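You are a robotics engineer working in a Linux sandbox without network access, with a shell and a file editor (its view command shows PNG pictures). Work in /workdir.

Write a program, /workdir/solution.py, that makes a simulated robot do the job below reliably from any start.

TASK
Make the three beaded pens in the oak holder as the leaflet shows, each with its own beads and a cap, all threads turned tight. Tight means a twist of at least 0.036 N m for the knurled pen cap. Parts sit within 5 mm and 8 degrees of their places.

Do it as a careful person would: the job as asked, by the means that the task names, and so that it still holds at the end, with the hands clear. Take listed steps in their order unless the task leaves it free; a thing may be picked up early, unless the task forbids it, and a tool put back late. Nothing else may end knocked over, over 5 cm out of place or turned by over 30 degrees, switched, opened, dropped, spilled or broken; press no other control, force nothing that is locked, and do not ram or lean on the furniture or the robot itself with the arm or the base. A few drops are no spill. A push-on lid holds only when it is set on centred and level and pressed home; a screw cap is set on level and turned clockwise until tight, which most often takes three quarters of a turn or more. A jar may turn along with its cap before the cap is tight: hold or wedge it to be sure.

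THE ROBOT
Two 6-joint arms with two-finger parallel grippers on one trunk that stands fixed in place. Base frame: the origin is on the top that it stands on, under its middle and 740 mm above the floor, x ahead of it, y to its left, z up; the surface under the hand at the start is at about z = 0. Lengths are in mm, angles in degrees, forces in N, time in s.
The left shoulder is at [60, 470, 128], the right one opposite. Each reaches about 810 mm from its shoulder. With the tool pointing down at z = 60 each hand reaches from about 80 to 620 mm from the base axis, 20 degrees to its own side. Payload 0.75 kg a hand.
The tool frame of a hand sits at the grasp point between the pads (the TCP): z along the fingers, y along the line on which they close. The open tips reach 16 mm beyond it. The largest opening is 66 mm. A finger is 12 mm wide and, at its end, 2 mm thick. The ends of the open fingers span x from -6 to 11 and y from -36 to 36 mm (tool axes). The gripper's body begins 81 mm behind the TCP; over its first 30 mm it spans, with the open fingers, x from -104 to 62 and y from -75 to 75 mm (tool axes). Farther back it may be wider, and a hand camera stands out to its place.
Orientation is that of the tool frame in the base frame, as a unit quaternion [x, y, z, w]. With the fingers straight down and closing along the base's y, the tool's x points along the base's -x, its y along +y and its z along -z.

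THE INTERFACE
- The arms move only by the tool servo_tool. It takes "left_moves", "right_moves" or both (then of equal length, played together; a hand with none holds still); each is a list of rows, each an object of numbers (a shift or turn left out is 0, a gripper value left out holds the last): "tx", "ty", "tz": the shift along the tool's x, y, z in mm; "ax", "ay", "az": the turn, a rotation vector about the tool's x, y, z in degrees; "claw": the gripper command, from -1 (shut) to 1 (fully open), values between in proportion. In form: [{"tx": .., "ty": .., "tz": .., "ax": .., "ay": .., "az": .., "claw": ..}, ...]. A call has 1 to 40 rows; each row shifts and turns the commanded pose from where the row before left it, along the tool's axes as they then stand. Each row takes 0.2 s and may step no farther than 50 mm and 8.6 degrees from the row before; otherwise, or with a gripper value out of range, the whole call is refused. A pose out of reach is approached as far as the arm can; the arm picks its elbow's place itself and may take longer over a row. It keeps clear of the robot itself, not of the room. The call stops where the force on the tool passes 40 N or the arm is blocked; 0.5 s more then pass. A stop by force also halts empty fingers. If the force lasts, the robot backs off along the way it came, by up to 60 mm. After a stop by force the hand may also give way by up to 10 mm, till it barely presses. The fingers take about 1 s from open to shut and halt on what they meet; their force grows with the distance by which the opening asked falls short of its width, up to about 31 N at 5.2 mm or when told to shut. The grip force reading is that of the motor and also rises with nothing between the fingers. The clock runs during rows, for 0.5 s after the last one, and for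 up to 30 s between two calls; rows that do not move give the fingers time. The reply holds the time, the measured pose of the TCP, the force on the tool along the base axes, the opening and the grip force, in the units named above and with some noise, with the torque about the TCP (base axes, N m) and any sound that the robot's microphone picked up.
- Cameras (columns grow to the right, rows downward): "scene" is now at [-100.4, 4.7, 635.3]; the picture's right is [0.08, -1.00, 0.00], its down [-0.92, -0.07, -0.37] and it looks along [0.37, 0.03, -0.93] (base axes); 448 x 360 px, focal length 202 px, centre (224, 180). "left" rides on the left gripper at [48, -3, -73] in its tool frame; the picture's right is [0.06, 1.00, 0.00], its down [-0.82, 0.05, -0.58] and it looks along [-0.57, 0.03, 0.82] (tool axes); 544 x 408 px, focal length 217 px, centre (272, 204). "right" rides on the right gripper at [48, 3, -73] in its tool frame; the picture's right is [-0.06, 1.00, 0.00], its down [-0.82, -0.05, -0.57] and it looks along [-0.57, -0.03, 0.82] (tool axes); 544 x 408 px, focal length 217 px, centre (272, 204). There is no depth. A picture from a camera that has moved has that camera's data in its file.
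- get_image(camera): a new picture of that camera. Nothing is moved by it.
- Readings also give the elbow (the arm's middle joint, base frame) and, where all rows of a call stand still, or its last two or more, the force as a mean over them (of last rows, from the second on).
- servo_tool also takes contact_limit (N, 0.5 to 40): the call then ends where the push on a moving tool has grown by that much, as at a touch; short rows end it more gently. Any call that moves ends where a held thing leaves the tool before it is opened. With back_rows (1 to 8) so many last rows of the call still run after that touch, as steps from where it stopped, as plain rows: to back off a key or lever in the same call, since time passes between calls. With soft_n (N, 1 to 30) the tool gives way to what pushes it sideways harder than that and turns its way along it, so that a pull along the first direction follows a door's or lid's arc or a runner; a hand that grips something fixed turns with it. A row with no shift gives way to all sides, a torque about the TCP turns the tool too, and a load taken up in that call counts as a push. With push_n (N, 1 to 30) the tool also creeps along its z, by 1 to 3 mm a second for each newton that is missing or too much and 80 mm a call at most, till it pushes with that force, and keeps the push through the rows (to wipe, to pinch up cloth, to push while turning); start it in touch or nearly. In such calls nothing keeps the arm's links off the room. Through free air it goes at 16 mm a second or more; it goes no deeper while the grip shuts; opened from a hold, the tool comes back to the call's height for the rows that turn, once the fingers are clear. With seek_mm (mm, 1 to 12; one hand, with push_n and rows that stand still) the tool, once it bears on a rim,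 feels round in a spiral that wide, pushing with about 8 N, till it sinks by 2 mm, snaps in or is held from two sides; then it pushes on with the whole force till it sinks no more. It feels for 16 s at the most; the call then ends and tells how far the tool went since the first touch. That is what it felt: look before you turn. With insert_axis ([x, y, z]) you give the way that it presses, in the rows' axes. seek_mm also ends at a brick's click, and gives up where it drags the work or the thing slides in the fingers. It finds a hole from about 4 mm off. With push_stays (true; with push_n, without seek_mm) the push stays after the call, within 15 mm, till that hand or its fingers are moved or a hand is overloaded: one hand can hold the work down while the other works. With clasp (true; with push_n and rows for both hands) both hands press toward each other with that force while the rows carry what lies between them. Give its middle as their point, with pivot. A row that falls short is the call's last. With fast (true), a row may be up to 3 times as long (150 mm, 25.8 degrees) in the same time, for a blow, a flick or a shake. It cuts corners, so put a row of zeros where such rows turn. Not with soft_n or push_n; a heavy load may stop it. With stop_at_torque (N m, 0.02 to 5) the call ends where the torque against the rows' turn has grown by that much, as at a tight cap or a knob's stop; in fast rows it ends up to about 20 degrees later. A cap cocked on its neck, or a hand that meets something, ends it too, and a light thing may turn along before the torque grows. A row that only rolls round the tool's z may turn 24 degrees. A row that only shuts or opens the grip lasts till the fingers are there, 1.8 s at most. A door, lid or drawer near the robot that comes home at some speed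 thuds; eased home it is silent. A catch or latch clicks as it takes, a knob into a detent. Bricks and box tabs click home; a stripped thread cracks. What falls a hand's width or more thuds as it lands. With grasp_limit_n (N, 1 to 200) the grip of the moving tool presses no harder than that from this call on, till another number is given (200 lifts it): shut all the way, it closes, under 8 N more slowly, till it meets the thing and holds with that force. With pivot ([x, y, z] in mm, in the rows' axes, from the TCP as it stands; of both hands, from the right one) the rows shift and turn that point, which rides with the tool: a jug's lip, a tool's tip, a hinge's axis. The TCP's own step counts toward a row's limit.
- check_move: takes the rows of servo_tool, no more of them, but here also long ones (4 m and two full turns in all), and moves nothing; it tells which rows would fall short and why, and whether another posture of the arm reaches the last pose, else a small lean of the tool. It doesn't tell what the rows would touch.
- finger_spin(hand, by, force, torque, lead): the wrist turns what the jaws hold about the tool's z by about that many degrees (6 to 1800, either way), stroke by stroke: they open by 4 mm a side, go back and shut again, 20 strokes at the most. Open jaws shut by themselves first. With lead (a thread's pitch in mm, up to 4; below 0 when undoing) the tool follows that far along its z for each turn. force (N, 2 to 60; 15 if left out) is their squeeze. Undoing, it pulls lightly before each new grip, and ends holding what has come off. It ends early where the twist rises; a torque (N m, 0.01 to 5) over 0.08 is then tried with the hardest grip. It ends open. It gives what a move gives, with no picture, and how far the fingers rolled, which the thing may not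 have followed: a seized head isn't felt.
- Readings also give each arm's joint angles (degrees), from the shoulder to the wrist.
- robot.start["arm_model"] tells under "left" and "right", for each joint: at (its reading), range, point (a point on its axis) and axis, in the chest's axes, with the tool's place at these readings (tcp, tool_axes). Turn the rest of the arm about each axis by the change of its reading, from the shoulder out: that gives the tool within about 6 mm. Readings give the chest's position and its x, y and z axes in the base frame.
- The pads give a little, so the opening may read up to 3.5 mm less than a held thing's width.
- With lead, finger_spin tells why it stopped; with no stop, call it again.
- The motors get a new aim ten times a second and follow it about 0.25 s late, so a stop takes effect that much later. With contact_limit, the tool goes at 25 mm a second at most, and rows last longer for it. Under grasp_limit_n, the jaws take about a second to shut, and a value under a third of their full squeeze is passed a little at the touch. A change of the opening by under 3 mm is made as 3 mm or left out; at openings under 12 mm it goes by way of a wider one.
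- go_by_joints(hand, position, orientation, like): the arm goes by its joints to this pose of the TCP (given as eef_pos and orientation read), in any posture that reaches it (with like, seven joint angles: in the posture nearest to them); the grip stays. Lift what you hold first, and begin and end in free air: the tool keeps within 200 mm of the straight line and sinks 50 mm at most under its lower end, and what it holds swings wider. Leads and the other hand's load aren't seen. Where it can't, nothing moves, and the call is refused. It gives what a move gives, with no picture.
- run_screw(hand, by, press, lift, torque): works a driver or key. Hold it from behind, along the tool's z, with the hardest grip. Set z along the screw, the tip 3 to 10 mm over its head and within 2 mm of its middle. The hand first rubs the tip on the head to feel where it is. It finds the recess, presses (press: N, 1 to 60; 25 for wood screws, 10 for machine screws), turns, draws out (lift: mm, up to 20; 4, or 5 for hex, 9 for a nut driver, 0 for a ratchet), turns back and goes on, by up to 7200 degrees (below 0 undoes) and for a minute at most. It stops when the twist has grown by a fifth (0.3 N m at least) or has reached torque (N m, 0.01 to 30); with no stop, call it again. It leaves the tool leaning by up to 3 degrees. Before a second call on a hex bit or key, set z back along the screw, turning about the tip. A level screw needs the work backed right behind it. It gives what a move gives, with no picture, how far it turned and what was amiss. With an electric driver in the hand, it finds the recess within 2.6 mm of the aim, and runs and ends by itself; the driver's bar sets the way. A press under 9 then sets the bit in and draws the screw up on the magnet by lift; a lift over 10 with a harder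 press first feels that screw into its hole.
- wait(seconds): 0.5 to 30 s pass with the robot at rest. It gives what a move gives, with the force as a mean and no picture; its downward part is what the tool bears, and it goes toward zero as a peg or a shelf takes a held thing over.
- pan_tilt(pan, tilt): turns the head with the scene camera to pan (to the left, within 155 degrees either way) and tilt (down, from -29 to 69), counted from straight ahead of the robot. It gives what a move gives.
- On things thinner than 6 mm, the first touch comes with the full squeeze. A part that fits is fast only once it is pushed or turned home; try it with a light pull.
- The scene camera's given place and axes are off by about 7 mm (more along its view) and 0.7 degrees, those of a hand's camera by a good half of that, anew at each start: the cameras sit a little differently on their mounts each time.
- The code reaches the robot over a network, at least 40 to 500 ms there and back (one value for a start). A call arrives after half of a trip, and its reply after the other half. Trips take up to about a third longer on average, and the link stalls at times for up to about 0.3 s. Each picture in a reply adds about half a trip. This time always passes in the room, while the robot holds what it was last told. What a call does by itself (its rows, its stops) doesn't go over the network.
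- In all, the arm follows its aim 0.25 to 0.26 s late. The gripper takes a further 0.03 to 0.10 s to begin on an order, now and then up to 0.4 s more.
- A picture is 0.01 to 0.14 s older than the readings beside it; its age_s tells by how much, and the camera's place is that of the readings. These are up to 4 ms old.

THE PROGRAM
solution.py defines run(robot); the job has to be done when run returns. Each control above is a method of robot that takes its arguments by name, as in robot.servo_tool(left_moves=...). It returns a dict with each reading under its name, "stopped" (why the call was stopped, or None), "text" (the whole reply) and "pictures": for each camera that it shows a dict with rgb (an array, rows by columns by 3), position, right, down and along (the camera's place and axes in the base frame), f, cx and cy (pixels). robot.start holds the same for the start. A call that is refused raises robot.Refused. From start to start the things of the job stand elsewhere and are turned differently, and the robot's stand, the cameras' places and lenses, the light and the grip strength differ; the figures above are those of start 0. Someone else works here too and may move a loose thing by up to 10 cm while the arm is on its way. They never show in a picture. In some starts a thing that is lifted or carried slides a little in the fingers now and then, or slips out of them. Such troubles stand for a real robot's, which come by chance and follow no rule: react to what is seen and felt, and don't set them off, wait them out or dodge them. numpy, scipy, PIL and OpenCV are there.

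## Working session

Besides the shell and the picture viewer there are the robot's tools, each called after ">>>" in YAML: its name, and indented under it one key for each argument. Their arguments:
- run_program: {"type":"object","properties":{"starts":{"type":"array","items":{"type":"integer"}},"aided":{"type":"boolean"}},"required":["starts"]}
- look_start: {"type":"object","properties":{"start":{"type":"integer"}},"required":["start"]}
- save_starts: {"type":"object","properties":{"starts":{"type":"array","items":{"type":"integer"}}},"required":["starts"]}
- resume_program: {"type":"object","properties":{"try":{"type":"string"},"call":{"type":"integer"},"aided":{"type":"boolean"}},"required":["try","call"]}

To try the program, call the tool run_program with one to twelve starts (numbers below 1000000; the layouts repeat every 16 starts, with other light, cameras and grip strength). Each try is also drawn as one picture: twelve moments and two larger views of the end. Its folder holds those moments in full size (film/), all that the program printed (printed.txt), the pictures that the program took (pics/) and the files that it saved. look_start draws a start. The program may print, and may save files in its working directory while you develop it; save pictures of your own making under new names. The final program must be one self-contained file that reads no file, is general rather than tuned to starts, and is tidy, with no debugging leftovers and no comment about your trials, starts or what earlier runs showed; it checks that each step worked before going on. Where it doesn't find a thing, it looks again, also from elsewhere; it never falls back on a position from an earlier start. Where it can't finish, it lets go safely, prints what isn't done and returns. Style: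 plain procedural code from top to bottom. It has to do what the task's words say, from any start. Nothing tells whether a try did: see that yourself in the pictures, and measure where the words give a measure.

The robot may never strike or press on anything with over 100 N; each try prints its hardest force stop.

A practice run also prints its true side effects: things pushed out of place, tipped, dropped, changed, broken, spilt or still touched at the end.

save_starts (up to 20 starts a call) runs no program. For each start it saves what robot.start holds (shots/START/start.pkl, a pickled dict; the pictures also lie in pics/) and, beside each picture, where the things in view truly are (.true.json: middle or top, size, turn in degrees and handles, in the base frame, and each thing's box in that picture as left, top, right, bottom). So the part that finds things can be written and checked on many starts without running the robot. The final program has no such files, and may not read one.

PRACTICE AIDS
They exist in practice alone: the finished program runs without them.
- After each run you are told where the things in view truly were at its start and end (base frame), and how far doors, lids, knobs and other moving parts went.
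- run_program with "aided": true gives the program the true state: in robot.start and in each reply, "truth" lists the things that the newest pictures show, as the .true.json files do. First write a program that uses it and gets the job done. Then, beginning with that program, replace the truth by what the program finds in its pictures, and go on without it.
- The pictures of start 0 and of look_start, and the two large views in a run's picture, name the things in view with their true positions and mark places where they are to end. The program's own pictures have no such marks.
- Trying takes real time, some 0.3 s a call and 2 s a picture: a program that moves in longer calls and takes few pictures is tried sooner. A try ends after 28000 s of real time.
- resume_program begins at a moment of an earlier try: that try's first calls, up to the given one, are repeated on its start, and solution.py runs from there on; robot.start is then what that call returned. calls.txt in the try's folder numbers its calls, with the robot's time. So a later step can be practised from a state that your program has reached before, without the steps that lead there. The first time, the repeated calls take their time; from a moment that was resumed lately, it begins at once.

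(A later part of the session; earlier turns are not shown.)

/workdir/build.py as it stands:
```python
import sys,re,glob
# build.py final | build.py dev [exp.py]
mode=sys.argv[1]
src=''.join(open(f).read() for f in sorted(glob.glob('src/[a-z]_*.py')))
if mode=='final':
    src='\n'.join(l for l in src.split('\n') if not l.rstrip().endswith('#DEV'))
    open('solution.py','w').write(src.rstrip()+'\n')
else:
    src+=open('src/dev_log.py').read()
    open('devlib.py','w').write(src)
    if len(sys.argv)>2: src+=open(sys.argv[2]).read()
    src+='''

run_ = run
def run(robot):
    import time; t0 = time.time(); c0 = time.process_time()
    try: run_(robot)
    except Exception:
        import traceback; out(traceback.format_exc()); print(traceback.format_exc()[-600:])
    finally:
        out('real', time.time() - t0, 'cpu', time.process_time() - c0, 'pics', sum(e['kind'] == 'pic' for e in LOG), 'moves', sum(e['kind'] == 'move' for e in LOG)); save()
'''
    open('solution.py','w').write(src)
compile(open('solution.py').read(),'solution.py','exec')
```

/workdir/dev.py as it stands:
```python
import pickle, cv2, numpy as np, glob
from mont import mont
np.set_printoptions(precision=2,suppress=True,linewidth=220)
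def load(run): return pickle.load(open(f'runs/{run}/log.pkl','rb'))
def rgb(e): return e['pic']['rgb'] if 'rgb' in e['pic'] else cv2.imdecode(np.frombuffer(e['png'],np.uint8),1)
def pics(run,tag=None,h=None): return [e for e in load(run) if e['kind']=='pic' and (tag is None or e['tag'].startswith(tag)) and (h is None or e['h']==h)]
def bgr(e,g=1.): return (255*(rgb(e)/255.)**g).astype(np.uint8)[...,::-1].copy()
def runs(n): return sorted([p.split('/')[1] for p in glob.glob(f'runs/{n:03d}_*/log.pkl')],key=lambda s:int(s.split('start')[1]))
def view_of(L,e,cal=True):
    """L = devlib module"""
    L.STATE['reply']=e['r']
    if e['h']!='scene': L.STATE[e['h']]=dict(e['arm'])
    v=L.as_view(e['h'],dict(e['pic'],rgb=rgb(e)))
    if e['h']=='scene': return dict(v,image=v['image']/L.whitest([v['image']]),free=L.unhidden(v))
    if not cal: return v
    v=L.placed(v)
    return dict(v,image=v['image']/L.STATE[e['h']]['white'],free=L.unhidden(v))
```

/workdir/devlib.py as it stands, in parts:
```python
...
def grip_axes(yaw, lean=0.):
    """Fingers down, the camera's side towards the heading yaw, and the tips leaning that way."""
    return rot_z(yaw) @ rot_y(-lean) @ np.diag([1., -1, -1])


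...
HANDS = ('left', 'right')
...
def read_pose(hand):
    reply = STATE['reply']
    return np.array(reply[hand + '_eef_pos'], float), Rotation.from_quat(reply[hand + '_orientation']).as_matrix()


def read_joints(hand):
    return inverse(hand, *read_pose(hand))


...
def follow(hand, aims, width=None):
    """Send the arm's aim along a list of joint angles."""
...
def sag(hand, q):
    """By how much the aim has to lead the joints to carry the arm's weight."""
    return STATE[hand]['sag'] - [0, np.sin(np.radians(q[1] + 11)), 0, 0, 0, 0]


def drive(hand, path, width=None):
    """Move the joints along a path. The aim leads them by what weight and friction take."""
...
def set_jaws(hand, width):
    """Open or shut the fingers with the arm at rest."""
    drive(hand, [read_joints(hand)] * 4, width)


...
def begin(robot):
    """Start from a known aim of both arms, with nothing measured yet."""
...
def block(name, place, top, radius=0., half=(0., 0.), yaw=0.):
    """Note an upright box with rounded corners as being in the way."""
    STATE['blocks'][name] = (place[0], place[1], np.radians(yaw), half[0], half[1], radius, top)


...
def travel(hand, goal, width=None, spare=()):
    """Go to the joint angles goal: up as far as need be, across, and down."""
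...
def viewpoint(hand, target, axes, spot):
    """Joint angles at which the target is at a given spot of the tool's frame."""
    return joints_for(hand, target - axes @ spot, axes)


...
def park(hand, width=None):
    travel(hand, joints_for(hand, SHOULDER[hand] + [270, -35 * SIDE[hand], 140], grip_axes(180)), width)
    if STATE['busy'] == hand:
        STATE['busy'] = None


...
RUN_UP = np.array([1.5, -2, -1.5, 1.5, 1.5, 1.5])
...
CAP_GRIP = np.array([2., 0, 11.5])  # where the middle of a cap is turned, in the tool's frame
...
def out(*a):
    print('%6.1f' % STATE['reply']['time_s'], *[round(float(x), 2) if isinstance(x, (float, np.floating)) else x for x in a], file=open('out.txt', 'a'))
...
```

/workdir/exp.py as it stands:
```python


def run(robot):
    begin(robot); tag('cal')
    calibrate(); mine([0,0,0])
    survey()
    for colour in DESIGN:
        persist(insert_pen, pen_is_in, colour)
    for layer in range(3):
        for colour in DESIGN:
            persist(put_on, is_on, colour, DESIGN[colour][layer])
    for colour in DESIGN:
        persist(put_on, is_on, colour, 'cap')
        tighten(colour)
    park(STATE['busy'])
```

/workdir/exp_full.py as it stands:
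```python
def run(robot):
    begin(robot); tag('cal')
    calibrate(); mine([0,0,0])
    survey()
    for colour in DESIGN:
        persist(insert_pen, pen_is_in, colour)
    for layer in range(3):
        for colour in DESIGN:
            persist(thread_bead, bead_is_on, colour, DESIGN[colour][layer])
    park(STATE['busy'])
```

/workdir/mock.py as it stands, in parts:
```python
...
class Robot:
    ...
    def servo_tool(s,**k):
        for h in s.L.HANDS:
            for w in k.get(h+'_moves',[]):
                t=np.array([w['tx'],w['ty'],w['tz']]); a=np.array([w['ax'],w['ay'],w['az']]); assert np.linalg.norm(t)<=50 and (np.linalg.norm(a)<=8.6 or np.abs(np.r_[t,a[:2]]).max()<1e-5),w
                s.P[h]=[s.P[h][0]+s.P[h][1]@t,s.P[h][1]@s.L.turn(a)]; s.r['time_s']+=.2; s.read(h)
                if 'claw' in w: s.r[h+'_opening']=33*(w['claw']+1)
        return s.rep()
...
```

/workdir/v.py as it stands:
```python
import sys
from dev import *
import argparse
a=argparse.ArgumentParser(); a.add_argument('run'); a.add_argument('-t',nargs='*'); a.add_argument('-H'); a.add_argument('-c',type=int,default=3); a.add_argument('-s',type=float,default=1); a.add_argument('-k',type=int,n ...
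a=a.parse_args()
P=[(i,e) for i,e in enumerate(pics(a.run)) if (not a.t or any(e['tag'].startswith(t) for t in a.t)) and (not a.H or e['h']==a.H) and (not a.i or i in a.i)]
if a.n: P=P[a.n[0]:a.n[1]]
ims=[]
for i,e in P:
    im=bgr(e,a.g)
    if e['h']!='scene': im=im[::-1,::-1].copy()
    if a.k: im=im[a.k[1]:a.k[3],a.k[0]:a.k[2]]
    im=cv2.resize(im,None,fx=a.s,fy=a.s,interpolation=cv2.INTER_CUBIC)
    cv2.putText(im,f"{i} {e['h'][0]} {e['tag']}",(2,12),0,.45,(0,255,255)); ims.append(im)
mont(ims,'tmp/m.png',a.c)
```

View /workdir/tmp/m.png

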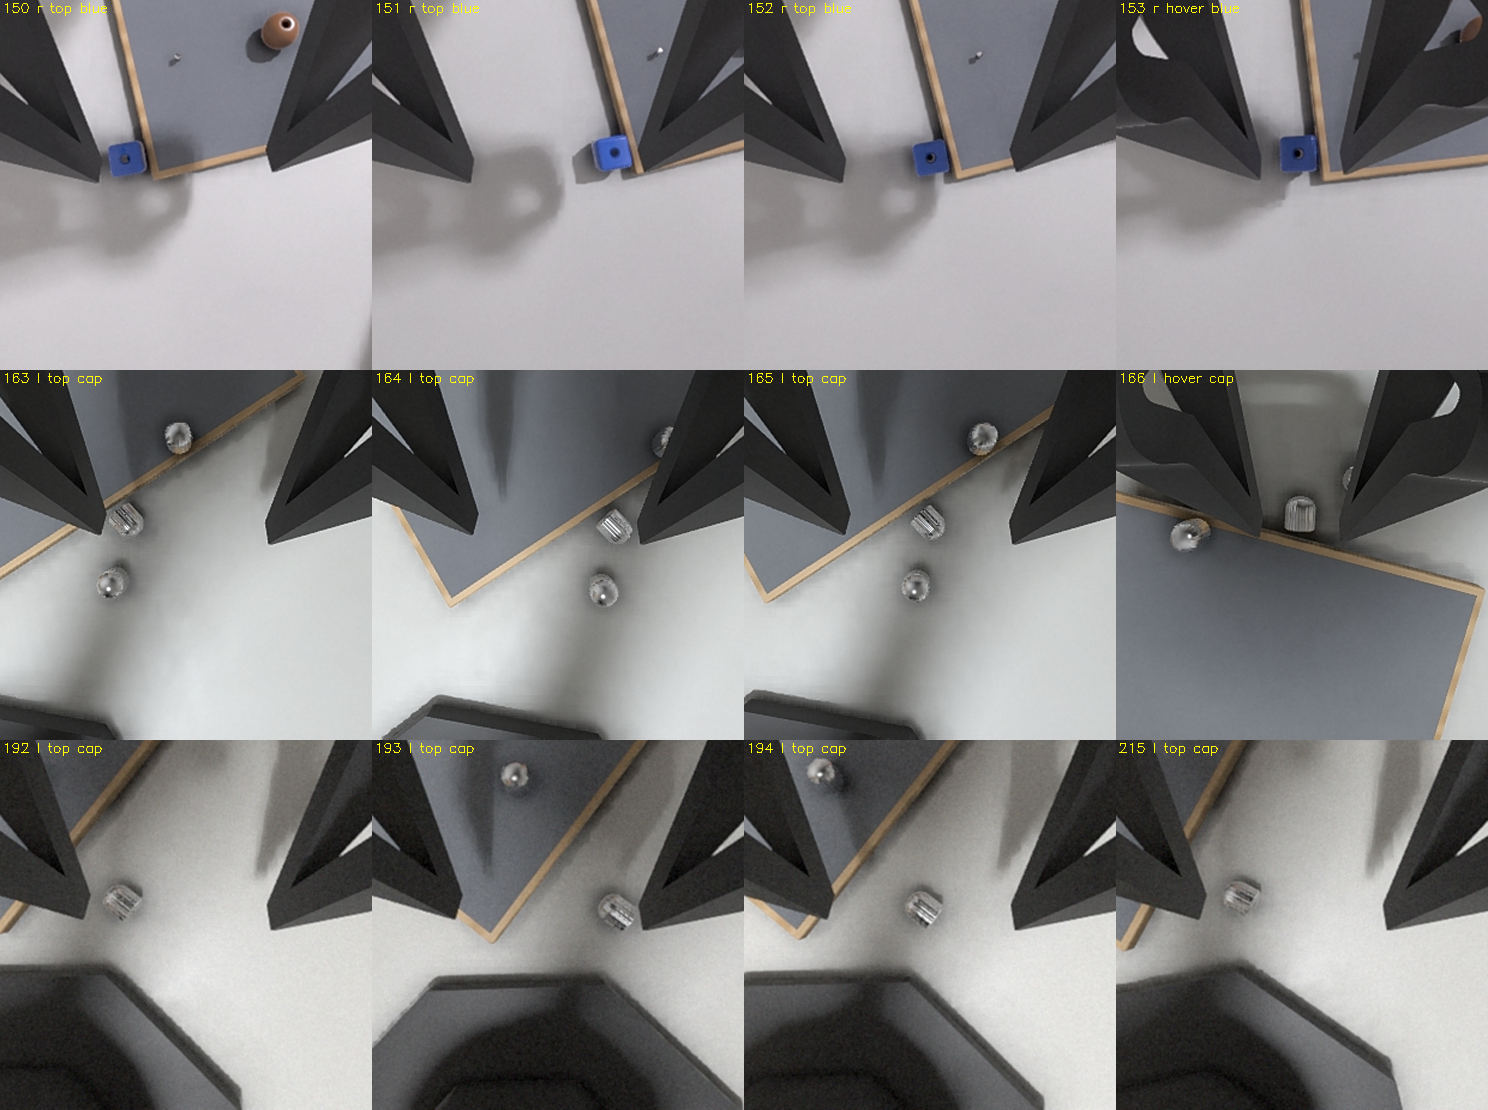

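```bash
cd /workdir && cp exp.py exp_full.py && cat > exp2.py <<'E'

def run(robot):
    begin(robot)
    block('head pole', [0, 0], 700, 65)
    for h in HANDS: park(h, 32)
    hand='left'; cap=np.array([335.,96,200])
    stroke=[grip_axes(-140-10*k,8) for k in range(11)]
    way=[viewpoint(hand,cap,a,CAP_GRIP) for a in stroke]
    travel(hand,way[0])
    aim=way[0]+sag(hand,way[0]); top=aim+RUN_UP
    def measure(name):
        P=[]
        for k in range(4):
            follow(hand,[top,top]+[top+(aim-top)*t for t in (.35,.7,1)]); P.append(read_pose(hand)[0])
        out(name,np.mean(P,0),np.std(P,0), read_joints(hand))
    measure('start'); measure('again')
    for k in range(8):
        drive(hand,way[1:]); drive(hand,way[-2::-1])
    measure('strokes')
    for k in range(8):
        set_jaws(hand,0); set_jaws(hand,32)
    measure('jaws')
    robot.servo_tool(left_moves=[dict(tx=.04)]*40); robot.servo_tool(left_moves=[dict(tx=.04)]*40); robot.servo_tool(left_moves=[dict(tx=-3.2)]*1)
    measure('tiny .04')
    robot.servo_tool(left_moves=[dict(tx=.25)]*40); robot.servo_tool(left_moves=[dict(tx=-10)]*1)
    measure('tiny .25')
    robot.servo_tool(left_moves=[dict(tx=.25,az=5),dict(az=-5)]*20); robot.servo_tool(left_moves=[dict(tx=-5)]*1)
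    measure('tiny .25 with turn')
    robot.servo_tool(left_moves=[dict(tx=2.5,az=5),dict(az=-5)]*20); robot.servo_tool(left_moves=[dict(tx=-25)]*2)
    measure('2.5 with turn')
    for k in range(8):
        drive(hand,way[1:]); drive(hand,way[-2::-1])
    measure('strokes')
E
python build.py dev exp2.py
```

```text
(no output)
```

>>> run_program:
  starts: [0]
  aided: true

```text
start 0: the program ran to its end; ended at 322 s after 98 calls; force stops 0; side effects: none; picture: runs/031_start0/film.png
truly, at the start (base frame, mm): oak pen holder middle [284.0, -17.0, 23.0], turned -175.0 degrees; pink pen blank middle [363.0, 225.0, 82.0], turned -94.0 degrees; purple round bead middle [323.0, -270.0, 16.0], turned 143.0 degrees; white cube bead middle [396.0, -215.0, 16.0], turned -116.0 degrees; orange faceted bead middle [182.0, -293.0, 16.0], turned 152.0 degrees; teal pen blank middle [370.0, 345.0, 82.0], turned -94.0 degrees; yellow cube bead middle [422.0, -310.0, 16.0], turned -155.0 degrees; black round bead middle [377.0, -176.0, 16.0], turned -142.0 degrees; purple pen blank middle [367.0, 285.0, 82.0], turned -94.0 degrees; pink round bead middle [258.0, -182.0, 16.0], turned 67.0 degrees; blue cube bead middle [264.0, -127.0, 16.0], turned 49.0 degrees; brown round bead middle [305.0, -196.0, 16.0], turned -90.0 degrees; bead board middle [305.0, -224.0, 7.0], turned -90.0 degrees; brown round bead middle [375.0, -252.0, 16.0], turned -90.0 degrees; brown round bead middle [235.0, -251.0, 16.0], turned -90.0 degrees; pen blank board middle [307.0, 289.0, 23.0], turned -94.0 degrees
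truly, at the end (base frame, mm): oak pen holder middle [284.0, -17.0, 23.0], turned -175.0 degrees; pink pen blank middle [363.0, 225.0, 82.0], turned -94.0 degrees; purple round bead middle [323.0, -270.0, 16.0], turned 143.0 degrees; white cube bead middle [396.0, -215.0, 16.0], turned -116.0 degrees; orange faceted bead middle [182.0, -293.0, 16.0], turned 152.0 degrees; teal pen blank middle [370.0, 345.0, 82.0], turned -94.0 degrees; yellow cube bead middle [422.0, -310.0, 16.0], turned -155.0 degrees; black round bead middle [377.0, -176.0, 16.0], turned -142.0 degrees; purple pen blank middle [367.0, 285.0, 82.0], turned -94.0 degrees; pink round bead middle [258.0, -182.0, 16.0], turned 67.0 degrees; blue cube bead middle [264.0, -127.0, 16.0], turned 49.0 degrees; pen blank board middle [307.0, 289.0, 23.0], turned -94.0 degrees; beaded pen leaflet middle [563.0, -59.0, 133.0], turned -88.0 degrees; brown round bead middle [375.0, -252.0, 16.0], turned -90.0 degrees; bead board middle [305.0, -224.0, 7.0], turned -90.0 degrees; brown round bead middle [305.0, -196.0, 16.0], turned -90.0 degrees
```

```bash
cd /workdir && cat runs/031_start0/out.txt | cut -c1-200
```

```text
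  21.8 start [335.5  97.3 216.4] [0.47 0.32 0.25] [49.98 20.67 64.23  8.17 94.48 90.66]
  29.6 again [335.7   97.25 216.43] [0.39 0.54 0.25] [49.94 20.63 64.31  8.2  94.34 90.46]
 117.0 strokes [336.27  97.67 213.4 ] [0.49 0.25 0.47] [50.14 20.18 65.38  7.78 93.24 89.89]
 153.3 jaws [336.    97.55 214.1 ] [0.07 0.18 0.25] [50.06 20.03 65.58  7.96 93.   89.95]
 180.3 tiny .04 [338.85  99.9  213.7 ] [0.42 0.37 0.17] [49.7  20.07 65.66  7.78 93.12 89.43]
 198.3 tiny .25 [340.5  101.15 213.88] [0.25 0.26 0.4 ] [49.26 20.23 65.28  8.01 93.46 89.3 ]
 216.2 tiny .25 with turn [341.02 101.72 213.48] [0.47 0.39 0.54] [49.37 20.14 65.64  7.9  93.15 89.25]
 234.5 2.5 with turn [340.88 101.58 213.7 ] [0.34 0.19 0.39] [49.36 20.13 65.64  7.9  93.16 89.25]
 322.2 strokes [341.9  101.28 209.35] [0.19 0.16 0.29] [49.33 20.12 66.39  7.62 92.24 88.47]
 322.2 real 116.67 cpu 0.34 pics 0 moves 87
```

```bash
cd /workdir; awk '$1>1570 && $1<1700' runs/030_start3/out.txt | grep -v "peaks\|found \|rod terms" | cut -c1-200 | head -40; echo; awk '$1>1640 && $1<1760' runs/030_start13/out.txt | grep "in hand\|peck\|truth\|examine\|top bead" | cut -c1-200;  python v.py 030_start3 -t "rod teal cap" "peck cap" -c 4 -g .8 -k 170 130 380 340 -s 1.6 -n 2 14
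```

```text
1578.4 find holder [-0.14  0.22 -0.02] 72.0
1594.9 examine cap [199.05 325.85  16.6 ] clear 0.74 colour 1.0 [ 0.09 -0.24  0.97] 0.18 [0. 0. 1.] ('err', array([-3.84, -1.28,  0.6 ]), 0)
1594.9 rival 0.47 0.88
1598.2 hover [ 0.5 -0.3  0. ] 0.85 1.0 grip [  0.  118.2  29. ]
1600.4 arrive 1 [ 0.46 -0.86  0.18]
1602.0 grip cap 13.0
1617.3 top bead [  0.2   1.  130. ] 1.02 0.95 rod [  0.1   0.3 141.9] 2.68 ('err', array([ 0.32, -0.93, 67.9 ]), 0)
1617.3    in hand [ 3.92 -0.39 10.5 ] 0.79 0.6
1617.3    in hand [ 3.66  0.27 10.37] 0.73 0.61
1617.3    in hand [ 3.93 -0.29 10.51] 0.75 0.63
1627.7 arrive 5 [ 0.03  0.27 -0.72]
1629.0    dip 8 4.91 [ 0.13 -1.22 -4.91]
1630.5    dip 12 4.91 [ 1.04 -2.41 -4.91]
1630.5 peck cap yaw -100.0 lean 29.0 aside 4.5 sunk 4.91 height 159.27 below rim 0.0
1630.5      truth [('teal pen blank', [320.0, 45.0, 74.0], 47.0, 1)] ('err', array([0.93, 0.91, 1.98]), 1)
1638.5 top bead [  0.2   0.5 130. ] 1.03 0.96 rod [  0.6   0.5 142.2] 3.02 ('err', array([ 0.82, -0.73, 68.2 ]), 0)
1638.5    in hand [ 3.79 -0.06 10.44] 0.77 0.63
1638.5    in hand [2.9  2.86 9.95] 0.54 0.75
1638.5    in hand [ 3.3  -0.88 10.17] 0.8 0.56
1648.9 arrive 5 [-0.12  0.23 -1.42]
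1650.2    dip 8 5.8 [ 0.96  0.16 -5.8 ]
1651.5    dip 12 5.61 [ 1.59 -1.43 -5.61]
1651.5 peck cap yaw -100.0 lean 29.0 aside 0.0 sunk 5.61 height 158.88 below rim 0.38
1651.5      truth [('teal pen blank', [321.0, 46.0, 74.0], 47.0, 1)] ('err', array([0.41, 0.22, 3.56]), 1)
1658.5 top bead [ -3.7   0.  130. ] 0.28 0.0 rod [ -4.8   1.2 139.2] 0.55 ('err', array([27.42,  5.  , 42.2 ]), 25)
1661.0 find holder [12.34  4.6   0.83] 69.0
1662.5 find holder [-0.07  0.26  0.01] 71.0
1670.1 top bead [ -3.3  -2.5 130. ] 0.38 0.0 rod [ -2.1  -2.7 145.6] 0.54 ('err', array([36.39,  6.95, 46.6 ]), 32)
1672.5 find holder [0.51 0.62 0.08] 70.0
1680.1 top bead [ -4.5  -1.1 130. ] 0.37 0.0 rod [ -4.4  -0.2 139.2] 0.61 ('err', array([33.6 , 11.07, 39.2 ]), 33)
1682.6 find holder [-0.32 -0.62 -0.08] 69.0
1690.1 top bead [  4.6   5.5 130. ] 0.36 0.0 rod [  3.7   5.7 145.3] 0.83 ('err', array([40.38, 17.36, 45.3 ]), 33)
1692.5 find holder [ 0.11 -0.06  0.01] 68.0

1654.0 top bead [ -0.7   0.3 130. ] 1.09 0.9 rod [  0.    0.5 142.2] 2.88 ('err', array([-1.36, -0.4 , 68.2 ]), 0)
1654.0    in hand [ 7.14 -0.11 12.22] 0.94 0.74
1654.0    in hand [-3.04 -0.19  6.71] 0.62 1.0
1654.0    in hand [ 7.11  0.16 12.23] 1.06 0.79
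1672.9 peck cap yaw -130.0 lean 28.62 aside 4.5 sunk 6.37 height 158.15 below rim 0.0
1672.9      truth [('teal pen blank', [384.0, 60.0, 74.0], -143.0, 2)] ('err', array([1.62, 2.51, 0.92]), 1)
1681.8 top bead [ -0.1  -1.6 130. ] 1.08 0.9 rod [  0.9  -1.8 142.3] 3.06 ('err', array([-0.47, -1.7 , 68.3 ]), 1)
1681.8    in hand [-3.25 -0.28  6.64] 0.66 0.99
1681.8    in hand [-2.94 -0.15  6.75] 0.62 1.0
1681.8    in hand [ 7.18  0.05 12.25] 1.15 0.75
1703.9 peck cap yaw -120.0 lean 28.62 aside 0.0 sunk 11.97 height 152.66 below rim 5.49
1703.9      truth [('teal pen blank', [384.0, 60.0, 74.0], -143.0, 2)] ('err', array([1.28, 3.46, 0.35]), 4)
1711.8 top bead [  0.3  -1.5 130. ] 1.08 0.92 rod [  0.8  -1.9 141.9] 3.1 ('err', array([-0.57, -1.8 , 67.9 ]), 1)
1711.8    in hand [-2.81 -0.46  6.85] 0.66 1.0
1711.8    in hand [-2.53  0.28  6.98] 0.62 1.0
1711.8    in hand [ 7.17  0.05 12.27] 1.16 0.72
1727.9 peck cap yaw -120.0 lean 28.62 aside 0.0 sunk 13.33 height 150.9 below rim 7.25
1727.9      truth [('teal pen blank', [385.0, 60.0, 74.0], -143.0, 1)] ('err', array([1.54, 3.01, 0.59]), 16)
1735.6 top bead [  1.2  -1.1 130. ] 1.09 0.88 rod [  1.2  -1.9 141.5] 3.04 ('err', array([-0.17, -1.8 , 67.5 ]), 1)
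1735.6    in hand [ 7.66  0.25 12.53] 0.99 0.82
1735.6    in hand [-2.14 -0.58  7.22] 0.63 1.0
1735.6    in hand [ 7.6   0.21 12.51] 1.07 0.83
1756.5 peck cap yaw -130.0 lean 28.62 aside 0.0 sunk 8.7 height 155.14 below rim 3.01
1756.5      truth [('teal pen blank', [384.0, 60.0, 74.0], -134.0, 2)] ('err', array([ 2.08,  2.82, -0.13]), 2)
```

View /workdir/tmp/m.png

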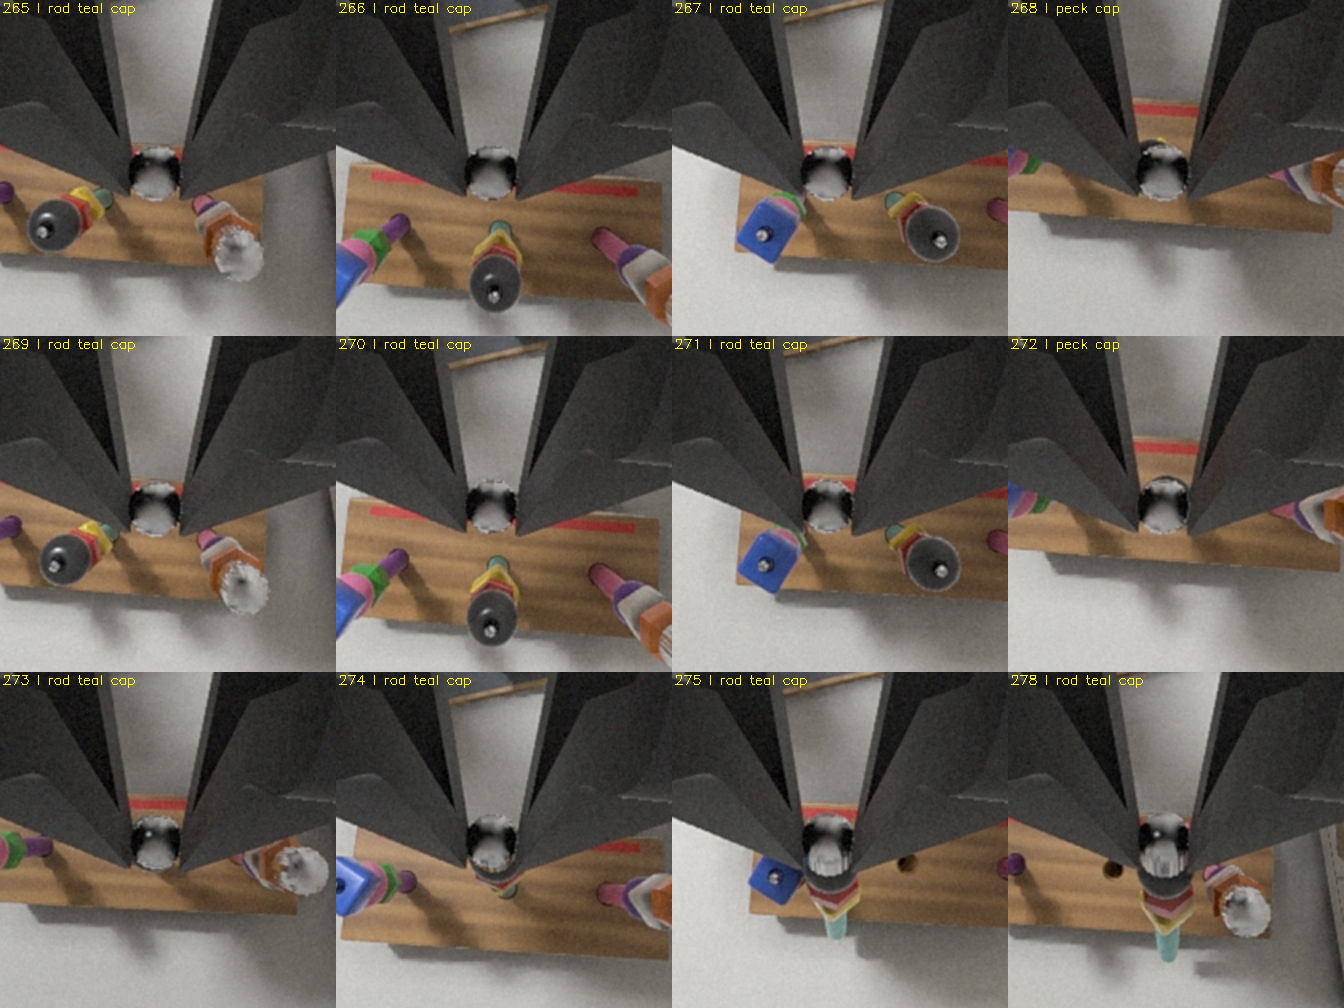

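```bash
cd /workdir && for s in 0 1 3 4 13 15; do echo "== $s"; grep -E "peck [a-bd-z]" runs/030_start$s/out.txt | awk '{printf "%s:%s ", $3, $11}'; echo; grep -E "THREADED [a-bd-z]" runs/030_start$s/out.txt | awk '{printf "%s:%s/%s ", $3, $4, $5}'; echo; grep "arrive" runs/030_start$s/out.txt | awk '{printf "%s ", $3}'; echo;  done; grep -h "tight route\|text:" runs/030_start*/out.txt | cut -c1-160 | sort -k2 | head -30
```

```text
== 0
purple:18.8 yellow:17.23 green:21.0 white:19.07 red:16.73 pink:18.11 orange:18.22 black:16.47 blue:19.42 
purple:1.03/0.94 yellow:0.99/0.95 green:0.9/0.91 white:1.14/0.96 red:0.93/0.98 pink:0.96/0.93 orange:0.94/0.91 black:1.19/0.83 blue:1.1/0.98 
1 4 2 2 1 2 1 6 2 4 2 4 1 4 1 4 1 4 1 5 1 4 1 6 2 6 5 1 4 4 1 2 1 2 1 2 1 2 
== 1
purple:22.43 yellow:18.5 green:16.43 white:20.22 red:16.71 pink:18.45 orange:1.11 orange:16.29 black:21.59 blue:18.49 
purple:1.0/0.93 yellow:0.97/0.98 green:0.89/0.87 white:1.21/0.99 red:0.95/0.95 pink:1.0/0.96 orange:0.96/0.95 black:1.19/0.9 blue:1.07/1.0 
2 3 2 3 2 1 1 6 2 4 1 9 3 4 2 4 2 5 1 6 4 2 5 2 6 2 1 1 4 5 2 2 1 3 2 2 2 2 4 2 3 2 2 2 2 
== 3
purple:23.48 yellow:20.12 green:17.81 white:16.33 red:17.49 pink:21.03 orange:16.68 black:16.85 blue:19.89 
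purple:0.97/0.93 yellow:0.92/1.0 green:0.84/0.91 white:1.0/1.0 red:0.8/0.99 pink:0.88/0.97 orange:0.91/0.95 black:1.11/0.83 blue:0.98/1.0 
2 3 1 3 1 1 2 6 3 11 2 10 1 11 1 10 3 6 2 5 1 11 2 11 1 5 4 3 2 1 3 3 3 2 1 2 1 2 1 1 1 1 1 5 5 
== 4
purple:17.98 yellow:17.59 green:16.89 white:22.68 red:16.39 pink:19.86 orange:17.32 black:16.28 
purple:0.98/0.92 yellow:0.94/1.0 green:0.86/0.93 white:1.09/1.0 red:0.79/0.98 pink:0.91/0.99 orange:0.85/0.95 black:1.16/0.92 blue:0.53/0.0 blue:0.54/0.0 blue:0.52/0.0 blue:0.54/0.0 blue:0.5/0.0 blue:0.51/0.0 
4 4 1 4 2 3 4 8 2 9 2 16 1 9 1 5 1 7 1 7 1 14 16 
== 13
purple:17.47 yellow:17.46 green:16.83 white:19.17 red:18.36 pink:17.57 orange:21.8 black:16.1 blue:16.65 
purple:0.97/0.96 yellow:0.93/0.99 green:0.46/0.0 green:0.84/0.92 white:1.12/1.0 red:0.86/0.96 pink:0.9/0.98 orange:0.95/0.93 black:1.16/0.89 blue:1.0/1.0 
2 2 1 2 2 3 3 1 3 7 1 1 1 6 3 8 3 1 3 1 1 6 3 8 2 8 2 10 5 6 2 8 4 7 5 2 3 5 3 4 3 4 3 4 5 4 6 4 4 5 1 7 8 5 8 2 2 4 3 2 2 4 2 3 5 2 4 3 5 6 4 7 5 2 2 2 2 4 2 2 3 2 2 3 2 2 4 2 5 
== 15
purple:19.09 yellow:22.2 green:17.9 white:18.17 red:19.09 pink:21.72 orange:21.68 black:16.37 blue:17.81 
purple:1.04/0.94 yellow:0.93/0.99 green:0.92/0.92 white:1.13/1.0 red:0.98/0.99 pink:0.93/0.97 orange:0.95/1.0 black:1.17/0.93 blue:1.07/1.0 
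4 2 1 4 2 2 1 4 2 5 1 4 1 6 3 9 3 4 2 2 1 5 1 6 2 5 2 7 6 2 1 3 3 1 3 3 3 2 3 2 3 3 4 3 2 4 4 4 2 1 2 3 4 2 3 4 2 2 3 3 3 7 2 6 7 3 3 3 2 3 3 1 2 1 3 1 4 3 3 5 1 5 5 4 5 5 5 5 4 5 5 
1486.6    text: left hand out of reach, approached as far as the arm can: row 10 (row 10: the arm would meet the robot's body; short by 1.0 mm and 7.0 degrees)
1956.9    text: left hand out of reach, approached as far as the arm can: row 3 (row 3: the arm would meet the robot's body; short by 6.0 mm and 0.0 degrees)
1858.7    text: left hand out of reach, approached as far as the arm can: row 3 (row 3: the arm would meet the robot's body; short by 7.0 mm and 0.0 degrees)
1390.4    text: right hand out of reach, approached as far as the arm can: row 1 (row 1: the arm is stretched; short by 12.0 mm and 1.0 degrees)
1761.0    text: stopped in row 26 (left hand): the held thing left the tool; the commanded pose is now the measured one
 916.1    text: stopped in row 6 (left hand): the force on the tool passed its limit at 40 N (the readings are from after the stop); the commanded pose is now t
1354.2    text: stopped in row 6 (left hand): the held thing left the tool; the commanded pose is now the measured one
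 926.5    text: stopped in row 6 (right hand): the force on the tool passed its limit at 40 N (the readings are from after the stop); the commanded pose is now 
1067.9    text: stopped in row 6 (right hand): the force on the tool passed its limit at 40 N (the readings are from after the stop); the commanded pose is now 
1208.6    text: stopped in row 6 (right hand): the force on the tool passed its limit at 40 N (the readings are from after the stop); the commanded pose is now 
1497.7    text: stopped in row 6 (right hand): the force on the tool passed its limit at 40 N (the readings are from after the stop); the commanded pose is now 
1639.9    text: stopped in row 6 (right hand): the force on the tool passed its limit at 40 N (the readings are from after the stop); the commanded pose is now 
```

```bash
cd /workdir && for s in 3 13 15; do echo "== $s"; grep -E " stroke | cap \[|plan" runs/030_start$s/out.txt | grep -v examine | grep -E "stroke (100|1100|1200|1300|1400|1[0-4][0-9]0|50|90) | cap \[|plan" | sed 's/spot.*\] \([0-9.]* [0-9.]*\) \[(/\1 /' | cut -c1-190; done; awk '$1>500 && $1<545' runs/030_start13/out.txt | grep -v "rod terms" | cut -c1-220 | tail -12
```

```text
== 3
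1000.9 plan left lean 0.0 yaw 150.0 11 right [  38.81   42.83   77.84   79.66   64.02 -112.86]
1029.3 cap [  0.4   0.2 146. ] 0.89 0.98 ('err', array([ 0.44, -0.42, -2.  ]), 0)
1045.4 stroke 100 13.0 9.6 [380.0, 34.0, 74.0], 59.0, 0), ([380.0, 34.0, 149.0], -130.0, 0), ([321.0, 45.0, 23.0], 169.0, 0)] 0.13 -0.08
1196.9 stroke 1000 12.7 9.6 [380.0, 34.0, 77.0], 61.0, 1), ([381.0, 33.0, 149.0], 43.0, 1), ([321.0, 46.0, 23.0], 169.0, 0)] 0.14 -0.07
1211.8 stroke 1100 12.7 9.6 [380.0, 34.0, 76.0], 61.0, 1), ([380.0, 33.0, 149.0], -59.0, 1), ([321.0, 46.0, 23.0], 169.0, 0)] 0.24 -0.09
1226.8 stroke 1200 12.7 9.6 [380.0, 34.0, 76.0], 61.0, 1), ([380.0, 32.0, 148.0], -158.0, 1), ([321.0, 46.0, 23.0], 169.0, 0)] 0.24 -0.19
1241.6 stroke 1300 13.0 9.6 [379.0, 34.0, 77.0], 42.0, 1), ([380.0, 33.0, 149.0], 159.0, 1), ([320.0, 46.0, 23.0], 169.0, 0)] 0.28 -0.08
1256.6 stroke 1400 13.0 9.6 [379.0, 34.0, 76.0], 24.0, 1), ([380.0, 33.0, 148.0], 137.0, 1), ([320.0, 46.0, 23.0], 169.0, 0)] 0.25 -0.14
== 13
1277.8 plan left lean 8.0 yaw -140.0 11 right [ 82.23  56.93  50.09 -69.98  75.74 105.05]
1305.3 cap [  3.6   0.7 146. ] 0.87 0.92 ('err', array([ 0.71, -0.95, -2.  ]), 1)
1321.4 stroke 100 13.0 9.7 [336.0, 96.0, 74.0], 49.0, 1), ([337.0, 97.0, 148.0], -7.0, 1), ([384.0, 61.0, 23.0], -36.0, 0)] 0.17 0.02
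1509.7 stroke 1000 13.0 9.7 [337.0, 96.0, 78.0], 47.0, 2), ([338.0, 95.0, 150.0], 174.0, 2), ([384.0, 61.0, 23.0], -36.0, 0)] 0.11 0.04
1534.8 stroke 1100 13.0 9.7 [337.0, 96.0, 77.0], 47.0, 2), ([339.0, 95.0, 149.0], 74.0, 2), ([384.0, 61.0, 23.0], -36.0, 0)] 0.22 -0.07
1555.9 stroke 1200 13.0 9.7 [337.0, 96.0, 77.0], 46.0, 2), ([339.0, 95.0, 149.0], -26.0, 2), ([384.0, 61.0, 23.0], -36.0, 0)] 0.28 -0.09
1577.0 stroke 1300 13.0 9.7 [336.0, 97.0, 78.0], 40.0, 1), ([337.0, 96.0, 150.0], -106.0, 1), ([384.0, 61.0, 23.0], -37.0, 0)] 0.18 -0.09
1600.1 stroke 1400 13.0 9.7 [337.0, 96.0, 77.0], -5.0, 2), ([338.0, 95.0, 149.0], -161.0, 2), ([384.0, 61.0, 23.0], -37.0, 0)] 0.28 -0.05
1770.3 plan left lean 0.0 yaw 80.0 11 right [  67.29   33.06   97.14 -119.19   28.24  135.43]
1799.8 cap [  1.1  -1.8 146. ] 1.04 0.97 ('err', array([-0.28, -0.76, -3.  ]), 0)
1822.0 stroke 100 13.0 9.7 [383.0, 60.0, 77.0], -132.0, 1), ([383.0, 60.0, 151.0], -145.0, 0), ([383.0, 61.0, 23.0], -36.0, 0)] 0.15 -0.07
1994.2 stroke 1000 13.0 9.7 [384.0, 59.0, 80.0], -133.0, 2), ([385.0, 58.0, 152.0], 34.0, 2), ([383.0, 61.0, 23.0], -36.0, 0)] 0.18 -0.07
2015.3 stroke 1100 13.0 9.7 [384.0, 59.0, 80.0], -133.0, 2), ([385.0, 57.0, 152.0], -66.0, 2), ([383.0, 61.0, 23.0], -36.0, 0)] 0.21 -0.11
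2034.5 stroke 1200 13.0 9.7 [383.0, 60.0, 80.0], -133.0, 1), ([384.0, 58.0, 151.0], -166.0, 1), ([383.0, 61.0, 23.0], -36.0, 0)] 0.25 -0.09
2057.6 stroke 1300 13.2 9.7 [384.0, 60.0, 80.0], -154.0, 1), ([385.0, 58.0, 152.0], 145.0, 1), ([383.0, 61.0, 23.0], -36.0, 0)] 0.23 -0.15
2082.7 stroke 1400 13.0 9.7 [384.0, 60.0, 80.0], 171.0, 1), ([386.0, 59.0, 152.0], 107.0, 1), ([383.0, 61.0, 23.0], -36.0, 0)] 0.26 -0.18
2206.3 plan left lean -15.0 yaw 160.0 10 right [  42.63   34.49   94.35  105.88   34.7  -124.41]
2235.4 cap [ -0.6  -3.7 146. ] 0.96 0.98 ('err', array([-1.11, -0.84, -2.  ]), 1)
2253.4 stroke 90 12.9 9.7 [431.0, 24.0, 75.0], -68.0, 1), ([431.0, 23.0, 149.0], 28.0, 1), ([383.0, 60.0, 23.0], -37.0, 0)] 0.18 0.0
2441.1 stroke 1080 12.9 9.7 [431.0, 24.0, 79.0], -73.0, 1), ([431.0, 23.0, 151.0], 130.0, 0), ([383.0, 60.0, 23.0], -37.0, 0)] 0.2 0.04
2461.5 stroke 1170 13.0 9.7 [431.0, 24.0, 80.0], -73.0, 1), ([431.0, 23.0, 152.0], 40.0, 1), ([383.0, 60.0, 23.0], -36.0, 0)] 0.26 -0.11
2477.8 stroke 1260 13.0 9.7 [432.0, 24.0, 81.0], -94.0, 1), ([432.0, 23.0, 152.0], -26.0, 1), ([383.0, 60.0, 23.0], -37.0, 0)] 0.18 0.08
2500.2 stroke 1350 13.0 9.7 [432.0, 24.0, 81.0], -95.0, 1), ([432.0, 23.0, 153.0], -115.0, 1), ([383.0, 60.0, 23.0], -37.0, 0)] 0.24 0.01
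== 15
 990.1 plan left lean 0.0 yaw 90.0 11 right [ 80.78  52.06  60.19 -68.71  80.21 110.3 ]
1016.6 cap [  1.4  -1.5 146. ] 0.81 0.96 ('err', array([-0.75, -0.84, -2.  ]), 1)
1032.7 stroke 100 12.8 9.7 [344.0, 41.0, 74.0], 23.0, 1), ([345.0, 41.0, 148.0], -150.0, 1), ([403.0, 31.0, 23.0], -10.0, 0)] 0.15 0.19
1191.7 stroke 1000 12.8 9.7 [344.0, 40.0, 74.0], 21.0, 1), ([345.0, 40.0, 146.0], 31.0, 1), ([403.0, 30.0, 23.0], -9.0, 0)] 0.07 -0.1
1210.0 stroke 1100 12.6 9.7 [344.0, 40.0, 75.0], 21.0, 1), ([345.0, 40.0, 147.0], -69.0, 1), ([403.0, 30.0, 23.0], -9.0, 0)] 0.22 -0.09
1228.7 stroke 1200 13.0 9.7 [344.0, 40.0, 74.0], 20.0, 1), ([345.0, 39.0, 146.0], -168.0, 1), ([403.0, 30.0, 23.0], -9.0, 0)] 0.28 -0.09
1249.2 stroke 1300 13.0 9.7 [345.0, 40.0, 74.0], -16.0, 1), ([346.0, 39.0, 146.0], 120.0, 1), ([403.0, 30.0, 23.0], -9.0, 0)] 0.28 -0.04
1267.5 stroke 1400 12.4 9.4 [344.0, 40.0, 74.0], -59.0, 1), ([346.0, 39.0, 146.0], 73.0, 1), ([403.0, 30.0, 23.0], -9.0, 0)] 0.26 0.0
1364.3 plan left lean -8.0 yaw -180.0 11 right [  42.34   35.28   93.21   96.02   41.86 -122.56]
1395.0 cap [ -0.5   1.  146. ] 1.02 0.99 ('err', array([-0.46, -0.2 , -3.  ]), 1)
1410.5 stroke 100 13.0 9.4 [403.0, 31.0, 75.0], -50.0, 0), ([402.0, 32.0, 150.0], -90.0, 0), ([403.0, 30.0, 23.0], -9.0, 0)] 0.17 0.11
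1568.9 stroke 1000 13.0 9.7 [404.0, 31.0, 76.0], -46.0, 0), ([404.0, 31.0, 148.0], 89.0, 0), ([403.0, 31.0, 23.0], -9.0, 0)] 0.18 -0.01
1587.2 stroke 1100 12.8 9.7 [403.0, 31.0, 76.0], -46.0, 0), ([403.0, 31.0, 148.0], -11.0, 0), ([403.0, 31.0, 23.0], -9.0, 0)] 0.18 -0.07
1605.7 stroke 1200 12.8 9.4 [404.0, 31.0, 76.0], -46.0, 0), ([403.0, 31.0, 148.0], -111.0, 0), ([403.0, 31.0, 23.0], -9.0, 0)] 0.28 -0.13
1624.2 stroke 1300 13.0 9.7 [404.0, 31.0, 76.0], -56.0, 0), ([403.0, 31.0, 148.0], 165.0, 0), ([404.0, 31.0, 23.0], -9.0, 0)] 0.3 -0.07
1650.3 stroke 1400 12.6 9.7 [404.0, 31.0, 76.0], -99.0, 1), ([404.0, 32.0, 148.0], 118.0, 1), ([404.0, 31.0, 23.0], -9.0, 0)] 0.35 -0.15
1786.2 plan left lean -29.0 yaw 130.0 6 right [  43.61   33.89   90.45   92.89   21.33 -108.01]
1815.4 cap [  0.6  -0.9 146. ] 1.0 0.99 ('err', array([ 0.14, -1.55, -2.  ]), 0)
1834.1 stroke 50 12.8 9.4 [464.0, 21.0, 74.0], 91.0, 0), ([464.0, 21.0, 148.0], -117.0, 0), ([404.0, 30.0, 23.0], -9.0, 0)] 0.12 0.03
1848.4 stroke 100 12.6 9.4 [464.0, 21.0, 74.0], 91.0, 0), ([464.0, 21.0, 148.0], -167.0, 0), ([404.0, 30.0, 23.0], -9.0, 0)] 0.16 -0.02
2112.6 stroke 1000 12.8 9.7 [463.0, 22.0, 75.0], 94.0, 0), ([464.0, 22.0, 148.0], 18.0, 0), ([404.0, 31.0, 23.0], -9.0, 0)] 0.18 0.07
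2130.9 stroke 1050 12.6 9.7 [463.0, 22.0, 76.0], 94.0, 1), ([463.0, 23.0, 148.0], -31.0, 1), ([404.0, 31.0, 23.0], -9.0, 0)] 0.17 0.1
2149.2 stroke 1100 12.8 9.7 [464.0, 22.0, 76.0], 94.0, 1), ([464.0, 22.0, 148.0], -81.0, 1), ([404.0, 31.0, 23.0], -9.0, 0)] 0.19 0.03
2165.6 stroke 1150 13.0 9.7 [463.0, 22.0, 76.0], 94.0, 1), ([463.0, 23.0, 148.0], -129.0, 0), ([404.0, 31.0, 23.0], -9.0, 0)] 0.28 -0.15
2183.9 stroke 1200 12.8 9.7 [464.0, 22.0, 76.0], 93.0, 0), ([463.0, 22.0, 147.0], -155.0, 0), ([404.0, 31.0, 23.0], -9.0, 0)] 0.28 -0.21
2202.1 stroke 1250 12.8 9.7 [463.0, 22.0, 75.0], 93.0, 0), ([463.0, 22.0, 147.0], -165.0, 0), ([404.0, 31.0, 23.0], -9.0, 0)] 0.28 -0.04
 503.7    in hand [ 4.43 -1.78 10.74] 0.87 1.0
 503.7    in hand [ 4.34 -0.56 10.71] 1.05 0.99
 503.7    in hand [ 4.33 -0.56 10.72] 1.05 0.99
 516.2 arrive 6 [-0.06 -0.03 -0.57]
 517.6    dip 8 9.12 [ 0.61  0.22 -9.12]
 518.9    dip 12 13.79 [  0.39  -0.01 -13.79]
 520.3    dip 16 17.46 [  0.28   0.27 -17.46]
 520.3 peck yellow yaw 40.0 lean 28.69 aside 0.0 sunk 17.46 height 147.06 below rim 0.0
 520.3      truth [('teal pen blank', [384.0, 60.0, 74.0], -142.0, 0)] ('err', array([-1.17, -0.86,  0.52]), 178)
 528.8 THREADED yellow 0.93 0.99 [ 0.7 -0.3 98. ] ('err', array([ 0.32, -0.13,  0.  ]), 180)
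 540.8 examine green [ 237.95 -351.     16.8 ] clear 0.35 colour 0.0 [ 0.12 -0.86  0.5 ] -0.0 [0.11 0.99 0.  ] ('err', array([59.16, 41.72,  8.8 ]), 0)
 540.8 TROUBLE no green part was found
```

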